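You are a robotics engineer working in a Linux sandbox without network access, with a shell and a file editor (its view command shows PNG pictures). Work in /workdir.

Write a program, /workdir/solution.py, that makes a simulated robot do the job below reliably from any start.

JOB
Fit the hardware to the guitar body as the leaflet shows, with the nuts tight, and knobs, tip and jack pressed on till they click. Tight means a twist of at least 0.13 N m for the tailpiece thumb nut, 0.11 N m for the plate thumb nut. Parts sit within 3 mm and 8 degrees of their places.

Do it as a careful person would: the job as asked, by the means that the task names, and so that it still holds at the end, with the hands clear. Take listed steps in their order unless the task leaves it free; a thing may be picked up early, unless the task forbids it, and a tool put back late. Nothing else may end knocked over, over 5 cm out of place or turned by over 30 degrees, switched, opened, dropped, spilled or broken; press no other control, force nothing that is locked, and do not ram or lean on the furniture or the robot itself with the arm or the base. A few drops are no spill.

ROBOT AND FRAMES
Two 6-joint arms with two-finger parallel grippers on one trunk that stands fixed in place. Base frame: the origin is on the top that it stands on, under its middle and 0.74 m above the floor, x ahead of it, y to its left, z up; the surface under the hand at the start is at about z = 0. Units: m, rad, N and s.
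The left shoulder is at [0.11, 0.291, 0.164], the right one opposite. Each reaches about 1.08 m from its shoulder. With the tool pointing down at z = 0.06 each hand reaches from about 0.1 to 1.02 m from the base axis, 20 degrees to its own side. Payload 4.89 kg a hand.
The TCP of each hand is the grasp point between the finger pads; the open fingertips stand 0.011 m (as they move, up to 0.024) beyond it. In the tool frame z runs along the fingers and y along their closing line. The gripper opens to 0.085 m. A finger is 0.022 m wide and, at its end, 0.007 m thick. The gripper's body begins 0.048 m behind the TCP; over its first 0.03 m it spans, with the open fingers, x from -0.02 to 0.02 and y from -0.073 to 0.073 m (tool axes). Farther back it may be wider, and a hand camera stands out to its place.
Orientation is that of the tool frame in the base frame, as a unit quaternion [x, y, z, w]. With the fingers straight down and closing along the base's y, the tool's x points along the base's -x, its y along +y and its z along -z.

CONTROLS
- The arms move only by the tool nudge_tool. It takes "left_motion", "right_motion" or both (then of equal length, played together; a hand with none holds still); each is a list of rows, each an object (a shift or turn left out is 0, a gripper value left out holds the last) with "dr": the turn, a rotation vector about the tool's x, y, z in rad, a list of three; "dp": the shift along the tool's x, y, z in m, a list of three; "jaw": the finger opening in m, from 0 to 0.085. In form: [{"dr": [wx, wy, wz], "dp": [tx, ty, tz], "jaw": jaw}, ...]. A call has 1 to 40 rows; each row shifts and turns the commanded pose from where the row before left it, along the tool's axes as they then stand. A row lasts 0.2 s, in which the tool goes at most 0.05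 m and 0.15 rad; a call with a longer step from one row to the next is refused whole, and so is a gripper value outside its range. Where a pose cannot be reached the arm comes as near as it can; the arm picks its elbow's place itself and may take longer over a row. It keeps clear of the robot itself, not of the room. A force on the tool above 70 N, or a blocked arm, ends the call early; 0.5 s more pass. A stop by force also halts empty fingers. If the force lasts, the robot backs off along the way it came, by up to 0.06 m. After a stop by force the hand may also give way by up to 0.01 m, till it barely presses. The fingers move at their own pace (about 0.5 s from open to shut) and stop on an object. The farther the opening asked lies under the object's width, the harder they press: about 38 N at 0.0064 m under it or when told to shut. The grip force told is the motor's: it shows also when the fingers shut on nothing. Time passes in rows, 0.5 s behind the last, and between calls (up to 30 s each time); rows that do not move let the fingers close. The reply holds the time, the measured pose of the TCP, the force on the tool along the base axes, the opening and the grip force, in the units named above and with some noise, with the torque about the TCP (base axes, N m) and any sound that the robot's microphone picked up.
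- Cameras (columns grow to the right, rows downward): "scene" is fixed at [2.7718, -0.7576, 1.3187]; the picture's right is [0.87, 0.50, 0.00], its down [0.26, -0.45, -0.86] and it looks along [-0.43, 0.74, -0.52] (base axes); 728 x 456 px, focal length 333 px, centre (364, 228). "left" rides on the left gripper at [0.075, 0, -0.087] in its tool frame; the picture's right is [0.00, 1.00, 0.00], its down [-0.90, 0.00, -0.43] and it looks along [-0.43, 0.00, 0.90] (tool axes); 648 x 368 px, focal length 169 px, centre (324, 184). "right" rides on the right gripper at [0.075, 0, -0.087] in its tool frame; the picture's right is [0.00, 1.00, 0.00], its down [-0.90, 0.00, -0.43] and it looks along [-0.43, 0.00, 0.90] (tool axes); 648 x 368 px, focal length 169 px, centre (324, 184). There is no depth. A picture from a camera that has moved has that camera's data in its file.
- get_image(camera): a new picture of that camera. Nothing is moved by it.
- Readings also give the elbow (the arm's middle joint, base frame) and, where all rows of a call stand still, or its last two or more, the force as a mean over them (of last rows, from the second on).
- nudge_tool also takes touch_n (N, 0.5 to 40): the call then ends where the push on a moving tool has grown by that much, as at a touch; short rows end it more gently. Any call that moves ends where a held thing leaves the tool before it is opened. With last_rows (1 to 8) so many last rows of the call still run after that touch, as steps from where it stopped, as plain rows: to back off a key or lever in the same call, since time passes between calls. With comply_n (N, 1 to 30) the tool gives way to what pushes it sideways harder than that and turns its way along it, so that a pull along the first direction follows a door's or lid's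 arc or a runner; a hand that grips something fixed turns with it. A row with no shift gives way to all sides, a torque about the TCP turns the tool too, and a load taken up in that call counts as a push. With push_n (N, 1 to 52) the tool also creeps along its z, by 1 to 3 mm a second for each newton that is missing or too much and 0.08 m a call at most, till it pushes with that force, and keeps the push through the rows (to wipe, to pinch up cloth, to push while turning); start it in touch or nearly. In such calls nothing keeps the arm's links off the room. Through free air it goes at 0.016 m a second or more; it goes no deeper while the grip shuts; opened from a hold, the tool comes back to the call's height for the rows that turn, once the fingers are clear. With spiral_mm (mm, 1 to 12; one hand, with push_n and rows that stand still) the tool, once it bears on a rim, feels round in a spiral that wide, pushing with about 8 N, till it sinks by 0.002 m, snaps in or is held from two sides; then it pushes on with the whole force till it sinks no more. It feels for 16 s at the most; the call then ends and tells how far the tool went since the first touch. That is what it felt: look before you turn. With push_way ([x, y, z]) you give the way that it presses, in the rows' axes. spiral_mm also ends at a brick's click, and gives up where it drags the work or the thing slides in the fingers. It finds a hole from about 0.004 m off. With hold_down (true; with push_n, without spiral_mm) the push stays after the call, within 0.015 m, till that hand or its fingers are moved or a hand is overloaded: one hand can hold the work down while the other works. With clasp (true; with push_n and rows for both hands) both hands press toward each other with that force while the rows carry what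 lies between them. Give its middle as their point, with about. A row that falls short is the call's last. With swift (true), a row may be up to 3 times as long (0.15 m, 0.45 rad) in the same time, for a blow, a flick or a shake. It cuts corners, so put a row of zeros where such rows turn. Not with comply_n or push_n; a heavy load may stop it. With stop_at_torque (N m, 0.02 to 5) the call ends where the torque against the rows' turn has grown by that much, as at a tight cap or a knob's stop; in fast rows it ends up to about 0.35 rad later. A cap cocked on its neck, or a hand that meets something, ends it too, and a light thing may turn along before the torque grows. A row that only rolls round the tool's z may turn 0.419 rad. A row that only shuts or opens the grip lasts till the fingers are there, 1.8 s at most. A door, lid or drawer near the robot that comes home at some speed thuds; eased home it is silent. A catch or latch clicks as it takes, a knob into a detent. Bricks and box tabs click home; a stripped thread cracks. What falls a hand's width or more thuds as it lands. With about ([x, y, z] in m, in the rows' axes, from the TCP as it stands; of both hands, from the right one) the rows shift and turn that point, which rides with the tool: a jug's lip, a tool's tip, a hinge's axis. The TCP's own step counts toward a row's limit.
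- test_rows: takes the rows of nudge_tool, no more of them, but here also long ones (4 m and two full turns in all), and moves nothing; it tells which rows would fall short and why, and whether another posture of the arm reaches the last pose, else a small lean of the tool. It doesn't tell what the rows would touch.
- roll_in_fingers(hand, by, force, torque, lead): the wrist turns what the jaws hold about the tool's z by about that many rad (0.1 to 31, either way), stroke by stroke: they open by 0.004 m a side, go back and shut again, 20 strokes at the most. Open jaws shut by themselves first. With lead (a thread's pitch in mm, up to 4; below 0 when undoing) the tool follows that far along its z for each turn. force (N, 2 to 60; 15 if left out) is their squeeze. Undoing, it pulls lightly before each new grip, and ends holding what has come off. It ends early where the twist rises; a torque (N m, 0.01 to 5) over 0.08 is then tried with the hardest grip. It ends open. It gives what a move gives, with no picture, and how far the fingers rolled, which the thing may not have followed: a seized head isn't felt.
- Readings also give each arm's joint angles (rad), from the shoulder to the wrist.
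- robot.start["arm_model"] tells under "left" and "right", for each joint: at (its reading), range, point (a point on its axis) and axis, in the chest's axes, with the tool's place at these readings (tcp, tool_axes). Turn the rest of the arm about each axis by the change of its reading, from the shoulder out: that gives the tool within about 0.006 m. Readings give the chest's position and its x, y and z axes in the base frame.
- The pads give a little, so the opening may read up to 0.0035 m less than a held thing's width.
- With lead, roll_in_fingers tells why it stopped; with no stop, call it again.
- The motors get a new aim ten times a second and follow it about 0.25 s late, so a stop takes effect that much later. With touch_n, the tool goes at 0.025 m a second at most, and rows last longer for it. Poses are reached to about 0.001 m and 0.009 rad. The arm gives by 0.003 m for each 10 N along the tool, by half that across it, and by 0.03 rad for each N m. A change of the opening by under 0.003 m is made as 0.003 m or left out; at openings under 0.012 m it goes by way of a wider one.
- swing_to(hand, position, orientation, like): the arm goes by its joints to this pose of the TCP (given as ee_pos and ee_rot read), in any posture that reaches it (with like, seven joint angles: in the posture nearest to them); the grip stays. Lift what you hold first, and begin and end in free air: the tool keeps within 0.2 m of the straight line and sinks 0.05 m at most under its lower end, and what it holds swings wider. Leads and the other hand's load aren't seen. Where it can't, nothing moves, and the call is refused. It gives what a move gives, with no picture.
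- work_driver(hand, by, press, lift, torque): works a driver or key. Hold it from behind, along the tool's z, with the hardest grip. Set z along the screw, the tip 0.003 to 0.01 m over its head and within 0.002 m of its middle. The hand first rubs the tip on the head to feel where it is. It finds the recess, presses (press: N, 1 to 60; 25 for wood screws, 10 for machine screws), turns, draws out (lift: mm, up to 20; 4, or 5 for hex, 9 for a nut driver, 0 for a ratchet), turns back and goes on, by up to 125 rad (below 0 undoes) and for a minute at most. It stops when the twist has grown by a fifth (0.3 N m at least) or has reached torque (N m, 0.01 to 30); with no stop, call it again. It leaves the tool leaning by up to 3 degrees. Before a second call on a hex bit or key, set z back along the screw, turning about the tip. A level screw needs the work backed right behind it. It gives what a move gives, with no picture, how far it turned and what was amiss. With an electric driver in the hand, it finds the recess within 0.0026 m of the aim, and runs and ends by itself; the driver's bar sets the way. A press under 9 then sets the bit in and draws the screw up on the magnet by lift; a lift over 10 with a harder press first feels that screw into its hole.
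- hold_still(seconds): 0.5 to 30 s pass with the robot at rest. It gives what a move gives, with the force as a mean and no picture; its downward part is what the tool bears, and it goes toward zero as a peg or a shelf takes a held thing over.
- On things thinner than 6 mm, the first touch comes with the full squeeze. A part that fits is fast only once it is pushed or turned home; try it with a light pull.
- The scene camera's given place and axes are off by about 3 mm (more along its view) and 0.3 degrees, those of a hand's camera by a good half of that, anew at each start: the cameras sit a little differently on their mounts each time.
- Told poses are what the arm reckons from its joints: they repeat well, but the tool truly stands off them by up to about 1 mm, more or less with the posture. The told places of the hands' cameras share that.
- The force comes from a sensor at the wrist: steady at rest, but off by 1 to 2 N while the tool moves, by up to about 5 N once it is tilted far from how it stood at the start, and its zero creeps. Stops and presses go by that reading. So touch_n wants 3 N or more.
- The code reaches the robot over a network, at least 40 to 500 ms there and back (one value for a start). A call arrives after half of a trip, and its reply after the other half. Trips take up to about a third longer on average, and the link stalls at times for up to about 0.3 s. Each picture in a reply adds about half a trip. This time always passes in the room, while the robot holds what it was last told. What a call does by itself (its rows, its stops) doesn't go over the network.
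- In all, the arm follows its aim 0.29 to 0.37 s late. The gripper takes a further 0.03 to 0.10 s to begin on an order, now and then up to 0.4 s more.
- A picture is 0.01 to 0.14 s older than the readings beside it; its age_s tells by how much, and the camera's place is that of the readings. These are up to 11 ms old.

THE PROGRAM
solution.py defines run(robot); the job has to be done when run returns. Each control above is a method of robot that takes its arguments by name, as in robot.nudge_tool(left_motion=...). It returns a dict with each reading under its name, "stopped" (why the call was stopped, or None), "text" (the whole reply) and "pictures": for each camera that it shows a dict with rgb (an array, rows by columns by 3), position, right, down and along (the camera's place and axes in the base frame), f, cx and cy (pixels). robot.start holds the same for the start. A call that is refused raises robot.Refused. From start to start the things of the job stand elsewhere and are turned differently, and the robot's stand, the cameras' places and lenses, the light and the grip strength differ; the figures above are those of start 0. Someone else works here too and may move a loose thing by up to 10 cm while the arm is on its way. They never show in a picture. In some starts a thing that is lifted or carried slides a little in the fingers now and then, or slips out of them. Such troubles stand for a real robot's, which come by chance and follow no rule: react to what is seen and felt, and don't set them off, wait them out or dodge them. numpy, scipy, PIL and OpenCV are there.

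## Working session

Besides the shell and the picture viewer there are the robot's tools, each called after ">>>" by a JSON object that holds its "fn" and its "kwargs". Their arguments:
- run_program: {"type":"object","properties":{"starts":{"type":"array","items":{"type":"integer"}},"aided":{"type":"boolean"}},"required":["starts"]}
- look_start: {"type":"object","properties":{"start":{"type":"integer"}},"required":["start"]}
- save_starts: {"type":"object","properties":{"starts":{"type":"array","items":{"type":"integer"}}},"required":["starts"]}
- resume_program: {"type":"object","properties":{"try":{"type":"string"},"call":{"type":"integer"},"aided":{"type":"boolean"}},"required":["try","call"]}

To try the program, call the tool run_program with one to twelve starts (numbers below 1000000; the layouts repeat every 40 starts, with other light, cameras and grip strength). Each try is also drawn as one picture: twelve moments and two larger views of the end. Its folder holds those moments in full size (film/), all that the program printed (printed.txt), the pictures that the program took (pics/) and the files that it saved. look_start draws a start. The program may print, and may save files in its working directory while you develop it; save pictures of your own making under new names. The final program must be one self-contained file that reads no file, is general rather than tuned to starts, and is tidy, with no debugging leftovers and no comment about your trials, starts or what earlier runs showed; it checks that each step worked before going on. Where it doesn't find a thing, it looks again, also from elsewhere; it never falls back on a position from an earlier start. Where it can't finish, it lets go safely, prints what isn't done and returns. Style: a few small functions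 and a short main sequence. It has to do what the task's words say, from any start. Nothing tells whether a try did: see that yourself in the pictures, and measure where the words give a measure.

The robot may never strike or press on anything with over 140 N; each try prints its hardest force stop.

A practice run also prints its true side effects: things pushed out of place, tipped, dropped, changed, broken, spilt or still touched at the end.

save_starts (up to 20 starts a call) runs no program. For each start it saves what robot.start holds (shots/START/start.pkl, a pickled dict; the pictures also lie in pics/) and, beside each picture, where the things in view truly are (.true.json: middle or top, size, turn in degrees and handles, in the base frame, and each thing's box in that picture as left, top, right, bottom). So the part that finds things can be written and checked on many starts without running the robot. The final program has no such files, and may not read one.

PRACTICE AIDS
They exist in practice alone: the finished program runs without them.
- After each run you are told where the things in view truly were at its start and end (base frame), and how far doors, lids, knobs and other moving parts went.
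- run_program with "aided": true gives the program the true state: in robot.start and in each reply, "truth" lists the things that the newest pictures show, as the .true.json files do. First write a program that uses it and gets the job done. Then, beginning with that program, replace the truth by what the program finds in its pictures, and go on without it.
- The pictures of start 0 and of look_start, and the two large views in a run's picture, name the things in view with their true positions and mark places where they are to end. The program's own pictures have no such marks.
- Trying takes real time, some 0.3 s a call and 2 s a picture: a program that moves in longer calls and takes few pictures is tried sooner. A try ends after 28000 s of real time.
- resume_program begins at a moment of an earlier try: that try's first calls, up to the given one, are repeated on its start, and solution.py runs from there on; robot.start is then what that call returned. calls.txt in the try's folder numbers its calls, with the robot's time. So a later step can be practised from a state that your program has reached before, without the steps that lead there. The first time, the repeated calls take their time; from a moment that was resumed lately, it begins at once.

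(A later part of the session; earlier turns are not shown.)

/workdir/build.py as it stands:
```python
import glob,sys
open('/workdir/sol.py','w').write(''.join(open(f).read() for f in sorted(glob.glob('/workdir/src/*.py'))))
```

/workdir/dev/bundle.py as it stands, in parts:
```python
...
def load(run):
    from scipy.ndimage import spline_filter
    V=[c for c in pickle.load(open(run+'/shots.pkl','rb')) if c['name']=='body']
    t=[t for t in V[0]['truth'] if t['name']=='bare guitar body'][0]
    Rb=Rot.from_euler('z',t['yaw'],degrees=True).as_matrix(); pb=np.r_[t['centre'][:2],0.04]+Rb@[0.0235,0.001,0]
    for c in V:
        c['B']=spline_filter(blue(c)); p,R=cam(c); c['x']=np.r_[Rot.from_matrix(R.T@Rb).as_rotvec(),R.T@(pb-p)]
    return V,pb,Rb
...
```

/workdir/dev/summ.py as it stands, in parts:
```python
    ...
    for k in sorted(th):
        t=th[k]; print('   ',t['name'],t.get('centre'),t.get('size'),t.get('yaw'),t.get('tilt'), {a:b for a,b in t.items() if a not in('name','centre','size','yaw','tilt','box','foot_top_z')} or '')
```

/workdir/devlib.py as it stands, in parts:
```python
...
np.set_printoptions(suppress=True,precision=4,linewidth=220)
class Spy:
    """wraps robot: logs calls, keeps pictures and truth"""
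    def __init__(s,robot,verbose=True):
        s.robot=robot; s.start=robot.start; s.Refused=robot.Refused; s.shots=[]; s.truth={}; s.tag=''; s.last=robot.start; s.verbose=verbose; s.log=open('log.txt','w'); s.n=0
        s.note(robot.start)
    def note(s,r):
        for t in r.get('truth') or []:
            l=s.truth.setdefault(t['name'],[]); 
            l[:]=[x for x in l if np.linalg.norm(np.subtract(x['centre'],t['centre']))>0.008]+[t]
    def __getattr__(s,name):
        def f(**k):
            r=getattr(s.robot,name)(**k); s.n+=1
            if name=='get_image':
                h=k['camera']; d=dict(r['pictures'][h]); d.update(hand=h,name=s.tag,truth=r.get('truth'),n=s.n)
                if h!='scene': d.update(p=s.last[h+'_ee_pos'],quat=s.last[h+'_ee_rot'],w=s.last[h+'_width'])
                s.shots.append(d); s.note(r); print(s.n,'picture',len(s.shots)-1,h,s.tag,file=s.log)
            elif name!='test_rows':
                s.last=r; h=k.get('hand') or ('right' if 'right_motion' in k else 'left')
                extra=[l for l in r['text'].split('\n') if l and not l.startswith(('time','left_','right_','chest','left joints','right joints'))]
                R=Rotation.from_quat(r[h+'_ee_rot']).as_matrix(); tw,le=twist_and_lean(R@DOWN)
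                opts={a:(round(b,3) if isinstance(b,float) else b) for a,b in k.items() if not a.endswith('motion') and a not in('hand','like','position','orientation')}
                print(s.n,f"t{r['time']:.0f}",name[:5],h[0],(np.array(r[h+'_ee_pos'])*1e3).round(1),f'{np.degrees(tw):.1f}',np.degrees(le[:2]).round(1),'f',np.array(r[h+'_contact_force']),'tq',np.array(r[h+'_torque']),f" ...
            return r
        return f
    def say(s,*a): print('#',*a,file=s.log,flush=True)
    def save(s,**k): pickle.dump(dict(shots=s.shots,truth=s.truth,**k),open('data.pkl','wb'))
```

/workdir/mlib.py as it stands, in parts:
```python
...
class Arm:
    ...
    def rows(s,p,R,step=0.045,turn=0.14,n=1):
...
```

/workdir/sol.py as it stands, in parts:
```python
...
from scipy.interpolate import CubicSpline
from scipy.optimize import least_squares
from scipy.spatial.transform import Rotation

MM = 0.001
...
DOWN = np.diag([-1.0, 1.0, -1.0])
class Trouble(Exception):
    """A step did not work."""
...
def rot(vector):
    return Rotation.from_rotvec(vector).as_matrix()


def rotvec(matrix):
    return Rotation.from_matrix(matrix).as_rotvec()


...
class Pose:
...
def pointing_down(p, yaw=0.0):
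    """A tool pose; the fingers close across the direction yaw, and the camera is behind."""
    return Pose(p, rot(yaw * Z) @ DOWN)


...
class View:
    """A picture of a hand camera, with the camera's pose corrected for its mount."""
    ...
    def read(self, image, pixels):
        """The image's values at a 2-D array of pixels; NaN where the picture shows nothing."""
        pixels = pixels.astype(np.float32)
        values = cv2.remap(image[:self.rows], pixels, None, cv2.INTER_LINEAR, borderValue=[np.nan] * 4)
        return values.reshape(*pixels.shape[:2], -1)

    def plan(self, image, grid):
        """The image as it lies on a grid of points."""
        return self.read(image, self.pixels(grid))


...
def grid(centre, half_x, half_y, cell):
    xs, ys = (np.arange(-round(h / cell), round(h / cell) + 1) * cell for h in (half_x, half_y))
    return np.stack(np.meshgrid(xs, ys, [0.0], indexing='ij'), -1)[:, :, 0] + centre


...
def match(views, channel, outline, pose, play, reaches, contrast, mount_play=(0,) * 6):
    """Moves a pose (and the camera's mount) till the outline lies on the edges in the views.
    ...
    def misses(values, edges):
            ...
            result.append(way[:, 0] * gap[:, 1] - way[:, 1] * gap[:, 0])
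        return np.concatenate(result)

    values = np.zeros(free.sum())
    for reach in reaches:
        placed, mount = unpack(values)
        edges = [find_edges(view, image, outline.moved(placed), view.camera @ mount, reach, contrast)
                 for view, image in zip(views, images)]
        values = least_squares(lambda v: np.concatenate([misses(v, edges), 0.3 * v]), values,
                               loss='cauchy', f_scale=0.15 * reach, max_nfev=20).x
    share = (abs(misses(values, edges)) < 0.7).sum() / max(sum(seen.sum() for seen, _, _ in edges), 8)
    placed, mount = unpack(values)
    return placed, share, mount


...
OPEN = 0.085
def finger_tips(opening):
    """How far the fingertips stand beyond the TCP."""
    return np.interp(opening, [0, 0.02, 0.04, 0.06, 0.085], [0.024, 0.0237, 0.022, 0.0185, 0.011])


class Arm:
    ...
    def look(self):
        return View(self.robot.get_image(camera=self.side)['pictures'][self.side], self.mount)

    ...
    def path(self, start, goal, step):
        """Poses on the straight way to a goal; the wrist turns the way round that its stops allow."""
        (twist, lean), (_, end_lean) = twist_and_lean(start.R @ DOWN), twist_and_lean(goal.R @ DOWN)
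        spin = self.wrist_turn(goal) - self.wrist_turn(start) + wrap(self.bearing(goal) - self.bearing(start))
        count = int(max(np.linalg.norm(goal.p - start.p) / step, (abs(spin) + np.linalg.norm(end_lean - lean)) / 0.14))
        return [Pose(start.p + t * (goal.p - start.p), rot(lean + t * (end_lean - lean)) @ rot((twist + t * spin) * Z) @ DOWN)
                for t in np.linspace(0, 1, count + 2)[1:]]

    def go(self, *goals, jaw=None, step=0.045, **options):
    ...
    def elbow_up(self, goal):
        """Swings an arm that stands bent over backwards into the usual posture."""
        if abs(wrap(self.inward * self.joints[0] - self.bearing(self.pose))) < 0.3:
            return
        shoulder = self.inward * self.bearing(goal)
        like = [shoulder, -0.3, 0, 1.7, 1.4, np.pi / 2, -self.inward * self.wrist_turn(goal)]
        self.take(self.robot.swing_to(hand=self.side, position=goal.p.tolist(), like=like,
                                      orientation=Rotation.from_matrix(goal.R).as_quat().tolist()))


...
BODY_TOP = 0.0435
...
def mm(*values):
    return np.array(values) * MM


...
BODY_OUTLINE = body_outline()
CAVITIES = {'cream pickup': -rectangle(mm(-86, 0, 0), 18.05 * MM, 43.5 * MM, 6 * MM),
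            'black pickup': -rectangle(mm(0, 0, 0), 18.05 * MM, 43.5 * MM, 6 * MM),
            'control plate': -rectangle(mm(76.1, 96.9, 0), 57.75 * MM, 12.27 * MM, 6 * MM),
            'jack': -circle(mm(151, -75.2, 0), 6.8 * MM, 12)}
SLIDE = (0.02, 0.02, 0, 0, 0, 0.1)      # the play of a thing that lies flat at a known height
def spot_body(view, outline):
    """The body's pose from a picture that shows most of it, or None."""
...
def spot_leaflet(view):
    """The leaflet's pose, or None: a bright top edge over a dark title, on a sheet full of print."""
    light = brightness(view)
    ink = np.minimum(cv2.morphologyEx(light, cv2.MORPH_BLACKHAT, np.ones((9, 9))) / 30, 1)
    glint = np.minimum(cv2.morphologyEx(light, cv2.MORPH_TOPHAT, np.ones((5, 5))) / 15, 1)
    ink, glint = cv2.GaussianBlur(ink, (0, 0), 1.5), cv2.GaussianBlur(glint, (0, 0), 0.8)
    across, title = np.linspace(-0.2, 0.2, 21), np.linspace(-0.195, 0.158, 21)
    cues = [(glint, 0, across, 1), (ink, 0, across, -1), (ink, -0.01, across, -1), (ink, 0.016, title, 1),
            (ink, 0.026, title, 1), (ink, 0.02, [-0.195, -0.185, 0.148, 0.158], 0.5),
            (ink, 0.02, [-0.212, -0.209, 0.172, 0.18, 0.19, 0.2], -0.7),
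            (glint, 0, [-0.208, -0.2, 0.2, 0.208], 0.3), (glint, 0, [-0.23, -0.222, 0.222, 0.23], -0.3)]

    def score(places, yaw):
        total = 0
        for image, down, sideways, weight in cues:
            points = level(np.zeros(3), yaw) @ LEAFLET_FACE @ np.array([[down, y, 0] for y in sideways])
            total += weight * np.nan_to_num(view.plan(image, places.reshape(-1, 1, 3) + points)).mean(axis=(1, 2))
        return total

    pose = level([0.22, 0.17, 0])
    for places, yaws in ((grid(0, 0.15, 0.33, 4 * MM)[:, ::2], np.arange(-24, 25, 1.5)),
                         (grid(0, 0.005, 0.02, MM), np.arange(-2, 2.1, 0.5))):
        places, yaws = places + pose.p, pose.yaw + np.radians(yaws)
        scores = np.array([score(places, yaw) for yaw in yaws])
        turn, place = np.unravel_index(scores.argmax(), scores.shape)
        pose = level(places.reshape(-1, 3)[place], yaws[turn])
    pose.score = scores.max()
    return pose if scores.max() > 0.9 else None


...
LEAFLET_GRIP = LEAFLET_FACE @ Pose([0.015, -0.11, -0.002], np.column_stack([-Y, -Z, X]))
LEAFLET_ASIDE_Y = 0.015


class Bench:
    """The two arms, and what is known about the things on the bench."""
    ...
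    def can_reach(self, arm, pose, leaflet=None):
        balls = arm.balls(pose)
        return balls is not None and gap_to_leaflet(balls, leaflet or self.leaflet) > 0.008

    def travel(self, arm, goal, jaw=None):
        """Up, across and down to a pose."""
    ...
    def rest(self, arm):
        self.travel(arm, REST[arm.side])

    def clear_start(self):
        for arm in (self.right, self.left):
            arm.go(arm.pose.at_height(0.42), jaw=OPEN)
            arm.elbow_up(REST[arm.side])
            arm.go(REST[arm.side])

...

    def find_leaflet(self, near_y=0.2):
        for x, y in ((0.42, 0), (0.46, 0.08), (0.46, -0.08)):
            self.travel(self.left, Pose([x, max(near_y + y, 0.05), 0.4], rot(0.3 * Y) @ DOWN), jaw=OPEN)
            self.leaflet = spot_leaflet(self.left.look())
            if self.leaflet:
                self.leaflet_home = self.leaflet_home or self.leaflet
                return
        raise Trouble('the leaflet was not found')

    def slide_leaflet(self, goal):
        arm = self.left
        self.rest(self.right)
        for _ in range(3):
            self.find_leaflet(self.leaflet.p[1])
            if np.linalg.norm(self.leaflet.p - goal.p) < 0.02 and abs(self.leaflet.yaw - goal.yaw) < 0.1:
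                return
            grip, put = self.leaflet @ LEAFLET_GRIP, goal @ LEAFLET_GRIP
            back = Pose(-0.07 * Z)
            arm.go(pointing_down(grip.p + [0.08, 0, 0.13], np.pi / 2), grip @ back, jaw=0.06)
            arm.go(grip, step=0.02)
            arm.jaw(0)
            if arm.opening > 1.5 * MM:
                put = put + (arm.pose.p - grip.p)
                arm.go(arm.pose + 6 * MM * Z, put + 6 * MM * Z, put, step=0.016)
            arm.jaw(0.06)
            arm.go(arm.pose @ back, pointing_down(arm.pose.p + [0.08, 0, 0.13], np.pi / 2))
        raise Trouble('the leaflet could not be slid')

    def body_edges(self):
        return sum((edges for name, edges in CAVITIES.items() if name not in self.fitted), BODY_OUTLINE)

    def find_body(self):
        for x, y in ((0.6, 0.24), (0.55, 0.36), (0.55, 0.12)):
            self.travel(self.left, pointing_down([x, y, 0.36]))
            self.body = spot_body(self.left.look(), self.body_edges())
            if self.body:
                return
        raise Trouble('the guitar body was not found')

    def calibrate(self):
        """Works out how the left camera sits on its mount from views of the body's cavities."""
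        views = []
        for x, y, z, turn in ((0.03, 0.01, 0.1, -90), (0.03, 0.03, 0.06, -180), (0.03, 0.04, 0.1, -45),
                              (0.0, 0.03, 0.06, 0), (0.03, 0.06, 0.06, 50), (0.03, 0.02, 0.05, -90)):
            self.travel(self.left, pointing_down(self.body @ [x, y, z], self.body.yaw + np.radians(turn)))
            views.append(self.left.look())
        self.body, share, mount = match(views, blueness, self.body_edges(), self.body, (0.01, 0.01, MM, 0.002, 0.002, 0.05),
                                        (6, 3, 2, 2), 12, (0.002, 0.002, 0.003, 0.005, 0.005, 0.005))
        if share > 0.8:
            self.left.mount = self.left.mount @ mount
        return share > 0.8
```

View /workdir/dev/v.png

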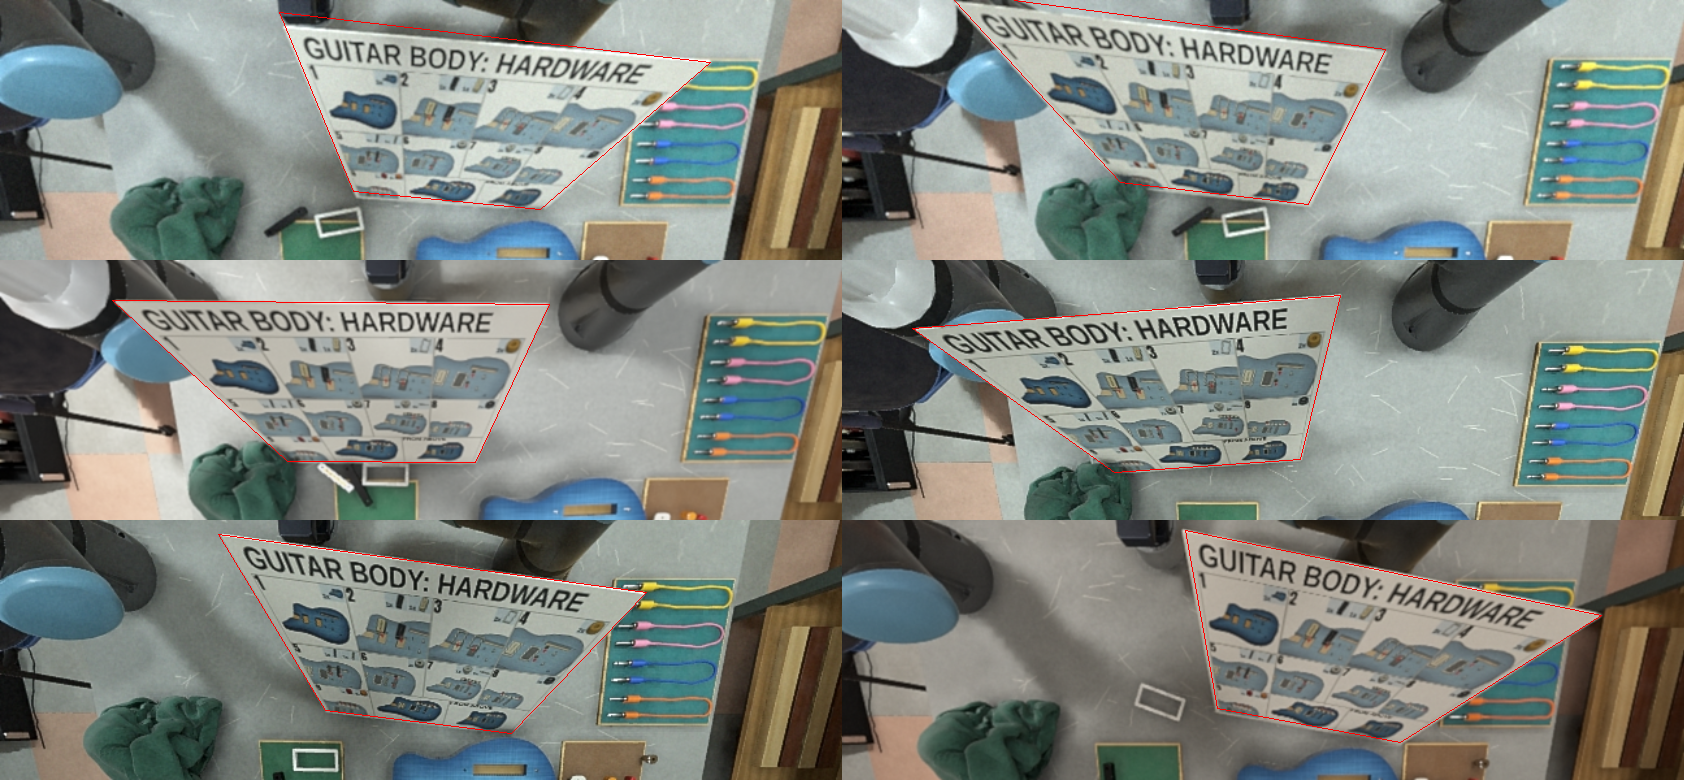

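```bash
cd /workdir && python3 - <<'EOF'
s=open('src/c_body.py').read()
s=s.replace("(grid(0, 0.005, 0.02, MM), np.arange(-2, 2.1, 0.5))","(grid(0, 0.012, 0.08, 1.5 * MM)[:, ::2], np.arange(-2.5, 2.6, 0.5))").replace("    pose.score = scores.max()\n","    pose.score = scores.max()\n")
open('src/c_body.py','w').write(s)
s=open('src/a_core.py').read()
s=s.replace("""        values = least_squares(lambda v: np.concatenate([misses(v, edges), 0.3 * v]), values,
                               loss='cauchy', f_scale=0.15 * reach, max_nfev=20).x
""","""        for _ in range(4):
            miss = misses(values, edges)
            slopes = np.column_stack([misses(values + 0.01 * e, edges) - miss for e in np.eye(len(values))]) / 0.01
            weighted = slopes.T / (1 + (miss / (0.2 * reach)) ** 2) / 0.4 ** 2
            values = values - np.linalg.solve(weighted @ slopes + np.eye(len(values)), weighted @ miss + values)
""").replace("from scipy.optimize import least_squares\n","")
open('src/a_core.py','w').write(s)
s=open('src/b_arm.py').read()
s=s.replace("""        shoulder = self.inward""","""        self.go(pointing_down([*self.base[:2] + [0.026, -0.22 * self.inward], 0.42]))
        shoulder = self.inward""")
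open('src/b_arm.py','w').write(s)
s=open('src/e_bench.py').read()
a=s.index("    def find_leaflet"); b=s.index("    def slide_leaflet")
s=s[:a]+'''    def find_leaflet(self):
        """Looks till the leaflet is seen from straight ahead."""
        y = self.leaflet.p[1] if self.leaflet else 0.22
        for other_y in (0.35, 0.1, 0.28, 0.16, 0.05):
            y = max(y, 0.06)
            self.travel(self.left, Pose([0.42, y, 0.4], rot(0.3 * Y) @ DOWN), jaw=OPEN)
            seen = spot_leaflet(self.left.look())
            if seen and abs(seen.p[1] - y) < 0.08:
                self.leaflet, self.leaflet_home = seen, self.leaflet_home or seen
                return
            y = seen.p[1] if seen else other_y
        raise Trouble('the leaflet was not found')

'''+s[b:]
s=s.replace("self.find_leaflet(self.leaflet.p[1])","self.find_leaflet()").replace("""put + 6 * MM * Z, put, step=0.016)
""","""put + 6 * MM * Z, put, step=0.016)
                self.leaflet = goal
""").replace("< 0.02 and abs(self.leaflet.yaw","< 0.015 and abs(self.leaflet.yaw").replace("LEAFLET_ASIDE_Y = 0.015\n","")
s=s.replace("    def body_edges(self):",'''    def make_room(self, arm, poses):
        """Slides the leaflet, if need be, by the least way that lets the arm take all these poses."""
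        if all(self.can_reach(arm, pose) for pose in poses):
            return
        places = [self.leaflet_home + shift * Y for shift in np.arange(-0.4, 0.2, 0.01)]
        for place in sorted(places, key=lambda place: abs(place.p[1] - self.leaflet.p[1])):
            if place.p[1] > 0 and all(self.can_reach(arm, pose, place + slack * Y)
                                      for pose in poses for slack in (-0.015, 0.015)):
                return self.slide_leaflet(place)
        raise Trouble('a place is out of reach')

    def body_edges(self):''')
s=s.replace("self.body, (0.01, 0.01, MM, 0.002, 0.002, 0.05),\n                                        (6, 3, 2, 2), 12, (0.002, 0.002, 0.003, 0.005, 0.005, 0.005))","self.body, SLIDE, (7, 4, 2, 2), 12,\n                                        (0.002, 0.002, 0.003, 0.004, 0.004, 0.004))")
open('src/e_bench.py','w').write(s)
EOF
python3 build.py; python3 dev/t2.py 'runs/015*[24]5'; cat > dev/t5.py <<'EOF'
import sys,pickle,time,glob; sys.path.insert(0,'/workdir')
from sol import *
np.set_printoptions(suppress=True,precision=2,linewidth=200)
ALL=sum(CAVITIES.values(),BODY_OUTLINE)
for run in sorted(glob.glob('runs/015*')):
    S=pickle.load(open(f'{run}/data.pkl','rb'))['shots']
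    if not S: continue
    b=spot_body(View([s for s in S if s['name']=='body'][0],Pose()),ALL); V=[View(s,Pose()) for s in S if s['name']=='calib']
    p,sh,m=match(V,blueness,ALL,b,SLIDE,(7,4,2,2),12,(.002,.002,.003,.004,.004,.004))
    print(run,p.p*1e3,round(np.degrees(p.yaw),2),round(sh,2),m.p*1e3,np.degrees(rotvec(m.R)))
    o=[]
    for s in [s for s in S if s['name']=='calib']:
        q,sh,_=match([View(s,m)],blueness,ALL,p,SLIDE,(3,2),12); o.append(((q.p-p.p)[:2]*1e3).round(2).tolist()+[round(np.degrees(q.yaw-p.yaw),2).item()])
    print('   ',o)
EOF
python3 dev/t5.py
```

```text
runs/015_start25 0 [0.4191, 0.1987, 0.3989] (array([0.274, 0.323, 0.   ]), np.float64(-0.5), 1.5) []
runs/015_start25 20 [0.4207, 0.3235, 0.3995] (array([0.274, 0.323, 0.   ]), np.float64(-0.5), 1.46) [([0.274, 0.322, 0.133], 90.0)]
runs/015_start25 21 [0.4217, 0.3212, 0.4012] (array([0.27 , 0.003, 0.   ]), np.float64(-0.5), 1.09) []
runs/015_start25 22 [0.4199, 0.0571, 0.4002] (array([ 0.271, -0.029,  0.   ]), np.float64(-0.5), 1.34) []
runs/015_start45 0 [0.4201, 0.1991, 0.3978] (array([0.27 , 0.263, 0.   ]), np.float64(-4.0), 1.3) []
runs/015_start45 20 [0.4203, 0.2758, 0.3998] (array([0.271, 0.273, 0.   ]), np.float64(-3.5), 1.36) []
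runs/015_start45 21 [0.4185, 0.2792, 0.4001] (array([ 0.257, -0.003,  0.   ]), np.float64(-5.5), 1.13) []
runs/015_start45 22 [0.4209, 0.0583, 0.3999] (array([ 0.25, -0.04,  0.  ]), np.float64(-6.0), 1.3) []
runs/015_start23 [579.69 303.1   43.5 ] 90.23 0.87 [ 0.84 -1.23  6.52] [ 0.31  0.17 -0.02]
    [[0.18, 0.24, 0.02], [0.28, -0.43, 0.13], [0.02, -0.13, 0.01], [0.12, -0.1, -0.05], [-0.33, 0.15, 0.06], [-0.14, 0.11, 0.06]]
runs/015_start25 [570.   350.22  43.5 ] 91.86 0.95 [ 0.34 -0.95  0.42] [-0.01 -0.06 -0.04]
    [[0.11, -0.07, 0.02], [0.04, 0.01, -0.0], [0.05, 0.08, -0.04], [-0.08, 0.19, 0.02], [0.1, -0.1, 0.0], [-0.2, -0.14, 0.02]]
runs/015_start31 [618.54 193.39  43.5 ] 90.06 0.92 [ 0.08 -1.68 -0.27] [-0.14  0.17 -0.17]
    [[0.24, 0.06, 0.02], [0.08, -0.02, 0.08], [-0.29, -0.0, -0.07], [-0.04, 0.13, 0.05], [0.17, -0.04, 0.07], [-0.05, -0.2, 0.01]]
runs/015_start33 [566.47 196.15  43.5 ] 92.86 0.96 [-1.05 -1.22 -2.66] [-0.1   0.02 -0.06]
    [[0.13, 0.11, 0.03], [-0.1, 0.04, -0.06], [-0.03, -0.04, -0.04], [0.0, -0.05, 0.01], [-0.03, 0.03, 0.02], [-0.03, 0.04, 0.04]]
runs/015_start38 [616.36 352.93  43.5 ] 91.34 0.96 [ 0.35 -0.68  1.96] [ 0.05 -0.24  0.18]
    [[0.09, 0.04, 0.02], [-0.16, -0.03, -0.05], [-0.01, 0.01, -0.02], [-0.02, -0.11, -0.02], [0.06, 0.01, -0.01], [0.02, 0.04, 0.03]]
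runs/015_start40 [563.46 294.41  43.5 ] 89.72 0.97 [ 1.11 -0.34  0.67] [ 0.02 -0.07  0.34]
    [[-0.06, -0.04, -0.02], [0.08, -0.28, -0.0], [-0.07, 0.08, -0.01], [0.07, -0.01, 0.02], [-0.01, 0.03, 0.03], [0.01, -0.07, -0.0]]
runs/015_start41 [601.26 203.85  43.5 ] 91.22 0.93 [-1.66 -1.78  0.69] [-0.06  0.09 -0.47]
    [[0.12, 0.05, -0.0], [-0.33, 0.09, -0.07], [-0.15, -0.04, -0.02], [-0.07, -0.02, 0.06], [0.06, 0.0, 0.03], [0.06, 0.01, -0.0]]
runs/015_start45 [567.31 344.93  43.5 ] 90.06 0.94 [1.24 0.52 0.08] [ 0.02 -0.05 -0.17]
    [[0.24, 0.26, 0.03], [-0.06, -0.64, 0.09], [-0.09, -0.07, -0.02], [-0.09, -0.18, 0.02], [0.07, 0.07, 0.01], [0.04, 0.17, 0.06]]
```

```bash
cd /workdir && cat >> devlib.py <<'EOF'
def dump(B,name):
    pickle.dump({k:v for k,v in B.__dict__.items() if k not in('left','right')}|{'mount':B.left.mount},open(f'/workdir/dev/state_{name}.pkl','wb'))
def load(B,name):
    d=pickle.load(open(f'/workdir/dev/state_{name}.pkl','rb')); B.left.mount=d.pop('mount'); B.__dict__.update(d)
EOF
cat > solution.py <<'EOF'
import sys; sys.path.insert(0,'/workdir')
from devlib import *
def run(robot):
    S=Spy(robot); B=Bench(S); L,R=B.left,B.right
    try:
        B.clear_start(); B.find_leaflet(); B.find_body(); S.say('calib',B.calibrate(),B.body.p,B.leaflet.p,B.leaflet.yaw); dump(B,'a')
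        def touch(u,v,h,w,depth=0.012,**k):
            B.travel(L,pointing_down(B.body@mm(u,v,h)+(finger_tips(w)+0.006)*Z,0),jaw=w)
            L.go(L.pose+(-depth*Z),**k); S.say('touch',u,v,w,'tcp-top',round((L.pose.p[2]-BODY_TOP)*1e3,2),'f',L.force[2])
        for w in (0.085,0.06,0.05,0.035,0.02,0.012,0): touch(20,-100,0,w,step=0.0012,touch_n=3)
        touch(20,-100,0,0,step=0.003,touch_n=3); touch(20,-100,0,0,step=0.01,touch_n=3); touch(20,-100,0,0,depth=0,push_n=5); touch(20,-100,0,0,depth=0,push_n=15)
        touch(0,0,-10,0,depth=0.03,step=0.0012,touch_n=3); touch(46,37,22,0,depth=.025,step=0.0012,touch_n=3); touch(95,41,26,0,step=0.0012,touch_n=3); touch(0,97,18,0,depth=.025,step=0.0012,touch_n=3)
        B.rest(L)
    except Trouble as e: print('TROUBLE',e)
    finally: S.save()
EOF
```

```text
(no output)
```

>>> {"fn": "run_program", "kwargs": {"starts": [160], "aided": true}}

```text
start 160: the program ran to its end; ended at 98 s after 51 calls; force stops 1, the hardest at 70 N; side effects: none; picture: runs/016_start160/film.png
truly, at the start (base frame, m): bare guitar body middle [0.562, 0.27, 0.034], turned 90.0 degrees; cream pickup middle [0.733, -0.029, 0.023], turned 180.0 degrees; pickup ring middle [0.535, -0.037, 0.013], turned 179.0 degrees; black pickup middle [0.623, -0.038, 0.023], turned 179.0 degrees; pickup ring middle [0.449, -0.035, 0.013], turned 179.0 degrees; guitar bridge middle [0.718, -0.131, 0.016], turned -102.0 degrees; tailpiece middle [0.529, -0.118, 0.016], turned -84.0 degrees; control plate middle [0.57, 0.558, 0.024], turned -180.0 degrees; tailpiece thumb nut middle [0.704, 0.591, 0.015], turned 14.0 degrees; tailpiece thumb nut middle [0.725, 0.633, 0.015], turned 3.0 degrees; barrel jack middle [0.444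, 0.713, 0.02], turned 175.0 degrees; plate thumb nut middle [0.597, 0.622, 0.014], turned 90.0 degrees; plate thumb nut middle [0.563, 0.696, 0.014], turned -145.0 degrees; guitar knob middle [0.558, 0.607, 0.018], turned 62.0 degrees; guitar knob middle [0.641, 0.64, 0.018], turned 74.0 degrees; guitar knob middle [0.496, 0.634, 0.018], turned -9.0 degrees
truly, at the end (base frame, m): bare guitar body middle [0.562, 0.27, 0.034], turned 90.0 degrees; cream pickup middle [0.733, -0.029, 0.023], turned 180.0 degrees; pickup ring middle [0.535, -0.037, 0.013], turned 179.0 degrees; black pickup middle [0.623, -0.038, 0.023], turned 179.0 degrees; pickup ring middle [0.449, -0.035, 0.013], turned 179.0 degrees; guitar bridge middle [0.718, -0.131, 0.016], turned -102.0 degrees; tailpiece middle [0.529, -0.118, 0.016], turned -84.0 degrees; control plate middle [0.57, 0.558, 0.024], turned -180.0 degrees; bridge collar middle [0.689, 0.65, 0.013], turned -84.0 degrees; bridge collar middle [0.723, 0.697, 0.013], turned -172.0 degrees; tailpiece thumb nut middle [0.704, 0.591, 0.015], turned 14.0 degrees; tailpiece thumb nut middle [0.725, 0.633, 0.015], turned 3.0 degrees; plate thumb nut middle [0.597, 0.622, 0.014], turned 90.0 degrees; plate thumb nut middle [0.563, 0.696, 0.014], turned -145.0 degrees; guitar knob middle [0.558, 0.607, 0.018], turned 62.0 degrees; guitar knob middle [0.641, 0.64, 0.018], turned 74.0 degrees
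```

```bash
cd /workdir && grep -v picture runs/016_start160/log.txt | grep -E "#|touch_n|push_n" | cut -c1-260
```

```text
# calib True [0.5625 0.2963 0.0435] [0.2145 0.2165 0.    ] -0.11344640137963144
22 t44 nudge l [662.9 316.3  54.5] -0.2 [0.  0.1] f [ 0.3 -0.2  0.7] tq [0.07 0.04 0.01] w85.2 g1 {'touch_n': 3} stopped in row 9 (left hand): the force on the tool changed by as much as was asked; the commanded pose now lies on the row's line, as far along as
# touch 20 -100 0.085 tcp-top 11.0 f 0.7
24 t48 nudge l [662.1 315.4  62.4] 0.3 [0. 0.] f [0.2 0.5 0.3] tq [-0.06  0.01  0.02] w60.4 g0 {'touch_n': 3} stopped in row 8 (left hand): the force on the tool changed by as much as was asked; the commanded pose now lies on the row's line, as far along as th
# touch 20 -100 0.06 tcp-top 18.9 f 0.3
26 t52 nudge l [662.6 316.   64.5] -0.2 [0. 0.] f [ 1.  -0.2  0.5] tq [0.05 0.13 0.01] w50.4 g0 {'touch_n': 3} stopped in row 7 (left hand): the force on the tool changed by as much as was asked; the commanded pose now lies on the row's line, as far along as t
# touch 20 -100 0.05 tcp-top 21.0 f 0.5
28 t55 nudge l [662.9 316.1  66.8] -0.2 [0. 0.] f [-0.2  0.2  0.5] tq [-0.02 -0.03  0.01] w35.2 g0 {'touch_n': 3} stopped in row 7 (left hand): the force on the tool changed by as much as was asked; the commanded pose now lies on the row's line, as far along a
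# touch 20 -100 0.035 tcp-top 23.3 f 0.5
30 t58 nudge l [662.8 315.9  67.7] 0.3 [0. 0.] f [ 0.1 -0.2  0.3] tq [0.05 0.02 0.02] w20.4 g0 {'touch_n': 3} stopped in row 7 (left hand): the force on the tool changed by as much as was asked; the commanded pose now lies on the row's line, as far along as th
# touch 20 -100 0.02 tcp-top 24.2 f 0.3
32 t62 nudge l [662.6 316.4  67.8] -0.2 [0. 0.] f [ 0.2 -0.2  0.3] tq [0.05 0.03 0.  ] w12.4 g0 {'touch_n': 3} stopped in row 7 (left hand): the force on the tool changed by as much as was asked; the commanded pose now lies on the row's line, as far along as t
# touch 20 -100 0.012 tcp-top 24.3 f 0.3
34 t66 nudge l [661.9 316.1  67.5] 0.2 [0. 0.] f [ 0.9 -0.5  0.4] tq [0.07 0.13 0.02] w0.0 g22 {'touch_n': 3} stopped in row 8 (left hand): the force on the tool changed by as much as was asked; the commanded pose now lies on the row's line, as far along as th
# touch 20 -100 0 tcp-top 24.0 f 0.4
36 t68 nudge l [663.7 315.5  67.5] -0.2 [0. 0.] f [ 0.2 -0.1  0.3] tq [ 0.03 -0.01 -0.01] w0.0 g22 {'touch_n': 3} stopped in row 4 (left hand): the force on the tool changed by as much as was asked; the commanded pose now lies on the row's line, as far along a
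# touch 20 -100 0 tcp-top 24.0 f 0.3
38 t71 nudge l [662.1 316.2  67.4] 0.3 [0. 0.] f [ 0.2 -0.9  1.6] tq [ 0.    0.04 -0.01] w0.0 g22 {'touch_n': 3} stopped in row 2 (left hand): the force on the tool passed its limit at 70 N (the readings are from after the stop); the commanded pose is now the 
# touch 20 -100 0 tcp-top 23.9 f 1.6
40 t73 nudge l [662.5 315.5  71.1] -0.2 [0. 0.] f [-0.3 -0.3 -0.3] tq [ 0.05 -0.04 -0.01] w0.0 g22 {'push_n': 5}  ['stops so far: 1, the hardest at 70 N']
# touch 20 -100 0 tcp-top 27.6 f -0.3
42 t75 nudge l [663.2 316.4  67.5] 0.3 [0. 0.] f [ 0.2 -0.3  0.2] tq [0.06 0.03 0.01] w0.0 g22 {'push_n': 15}  ['stops so far: 1, the hardest at 70 N']
# touch 20 -100 0 tcp-top 24.0 f 0.2
44 t80 nudge l [562.2 296.3  51.9] -0.2 [-0.  -0.1] f [ 0.4 -0.5  0.8] tq [0.1  0.04 0.02] w0.0 g22 {'touch_n': 3} stopped in row 12 (left hand): the force on the tool changed by as much as was asked; the commanded pose now lies on the row's line, as far along
# touch 0 0 0 tcp-top 8.4 f 0.8
46 t85 nudge l [525.9 342.5  88.1] -0.2 [-0.  -0.2] f [ 0.5 -0.3  0.6] tq [0.04 0.07 0.01] w0.0 g22 {'touch_n': 3} stopped in row 9 (left hand): the force on the tool changed by as much as was asked; the commanded pose now lies on the row's line, as far along 
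# touch 46 37 0 tcp-top 44.6 f 0.6
48 t89 nudge l [521.3 391.7  92.3] 0.3 [-0.1  0.1] f [0.7 0.1 1. ] tq [-0.02  0.09  0.02] w0.0 g22 {'touch_n': 3} stopped in row 9 (left hand): the force on the tool changed by as much as was asked; the commanded pose now lies on the row's line, as far along a
# touch 95 41 0 tcp-top 48.8 f 1.0
50 t95 nudge l [465.2 296.4  78.6] -0.1 [0. 0.] f [ 0.4 -0.5  1.5] tq [0.09 0.04 0.02] w0.0 g22 {'touch_n': 3} stopped in row 13 (left hand): the force on the tool changed by as much as was asked; the commanded pose now lies on the row's line, as far along as 
# touch 0 97 0 tcp-top 35.1 f 1.5
```

```bash
cd /workdir && grep -E "^(36|38) " runs/016_start160/log.txt | cut -c100-900
python3 - <<'EOF'
s=open('src/b_arm.py').read()
s=s.replace("[0, 0.02, 0.04, 0.06, 0.085], [0.024, 0.0237, 0.022, 0.0185, 0.011]","[0, 0.02, 0.035, 0.05, 0.06, 0.085], [0.024, 0.0242, 0.0233, 0.021, 0.0189, 0.011]")
open('src/b_arm.py','w').write(s)
s=open('devlib.py').read()
s=s.replace("r['stopped'] or '',extra or ''","short(r['stopped'] or ''),[short(e) for e in extra if not e.startswith('stops so far') and e!=r['stopped']] or ''")
s=s.replace("class Spy:","""import re
def short(t):
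    t=re.sub(r'stopped in row (\\d+) \\(\\w+ hand\\): the force on the tool changed by as much as was asked.*',r'TOUCH r\\1',t)
    t=re.sub(r'stopped in row (\\d+) \\(\\w+ hand\\): the force on the tool passed its limit at (\\d+) N.*',r'FORCE \\2 r\\1',t)
    return t
class Spy:""")
s=s.replace("np.degrees(le[:2]).round(1),'f'","*([np.degrees(le[:2]).round(1)] if np.abs(le).max()>0.008 else []),'f'").replace("'tq',np.array(r[h+'_torque']),","*(['tq',np.array(r[h+'_torque'])] if np.abs(r[h+'_torque']).max()>0.25 else []),")
open('devlib.py','w').write(s)
EOF
python3 build.py
cat > dev/t6.py <<'EOF'
import sys,pickle,glob; sys.path.insert(0,'/workdir')
from sol import *
# ortho crops of the close-ups at each part's top height
names=sys.argv[1].split(','); half=float(sys.argv[2]); cell=float(sys.argv[3])*MM; rows=[]
for run in sorted(glob.glob(sys.argv[4])):
    D=pickle.load(open(run+'/data.pkl','rb')); m=Pose(*D['mount']); ims=[]
    for s in D['shots']:
        if s['name'].startswith('close') and s['name'][6:] in names:
            v=View(s,m if s['hand']=='left' and abs(m.p[2])<0.004 else Pose())
            T=[t for t in s['truth'] if t['name']==s['name'][6:]]
            if not T: continue
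            t=min(T,key=lambda t:np.linalg.norm(np.array(t['centre'][:2])-v.camera.p[:2]))
            z=t['foot_top_z'][1] if t['tilt']<3 else t['centre'][2]+0.004
            im=np.nan_to_num(v.plan(v.rgb,grid([*t['centre'][:2],z],half,half,cell)))[...,::-1].astype(np.uint8).copy()
            cv2.putText(im,f"{run[-2:]} t{t['tilt']}",(2,12),0,0.4,(0,255,255)); ims.append(im)
    if ims: rows.append(np.hstack(ims))
W=max(r.shape[1] for r in rows); cv2.imwrite('dev/v.png',np.vstack([np.pad(r,((0,0),(0,W-r.shape[1]),(0,0))) for r in rows]))
EOF
python3 dev/t6.py "barrel jack,guitar knob,plate thumb nut,tailpiece thumb nut,bridge collar,switch tip" 0.022 0.28 'runs/01[35]*'
```

```text
{'touch_n': 3} stopped in row 4 (left hand): the force on the tool changed by as much as was asked; the commanded pose now lies on the row's line, as far along as the tool got ["stopped in row 4 (left hand): the force on the tool changed by as much as was asked; the commanded pose now lies on the row's line, as far along as the tool got"]
'touch_n': 3} stopped in row 2 (left hand): the force on the tool passed its limit at 70 N (the readings are from after the stop); the commanded pose is now the measured one ['stops so far: 1, the hardest at 70 N', 'stopped in row 2 (left hand): the force on the tool passed its limit at 70 N (the readings are from after the stop); the commanded pose is now the measured one']
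```

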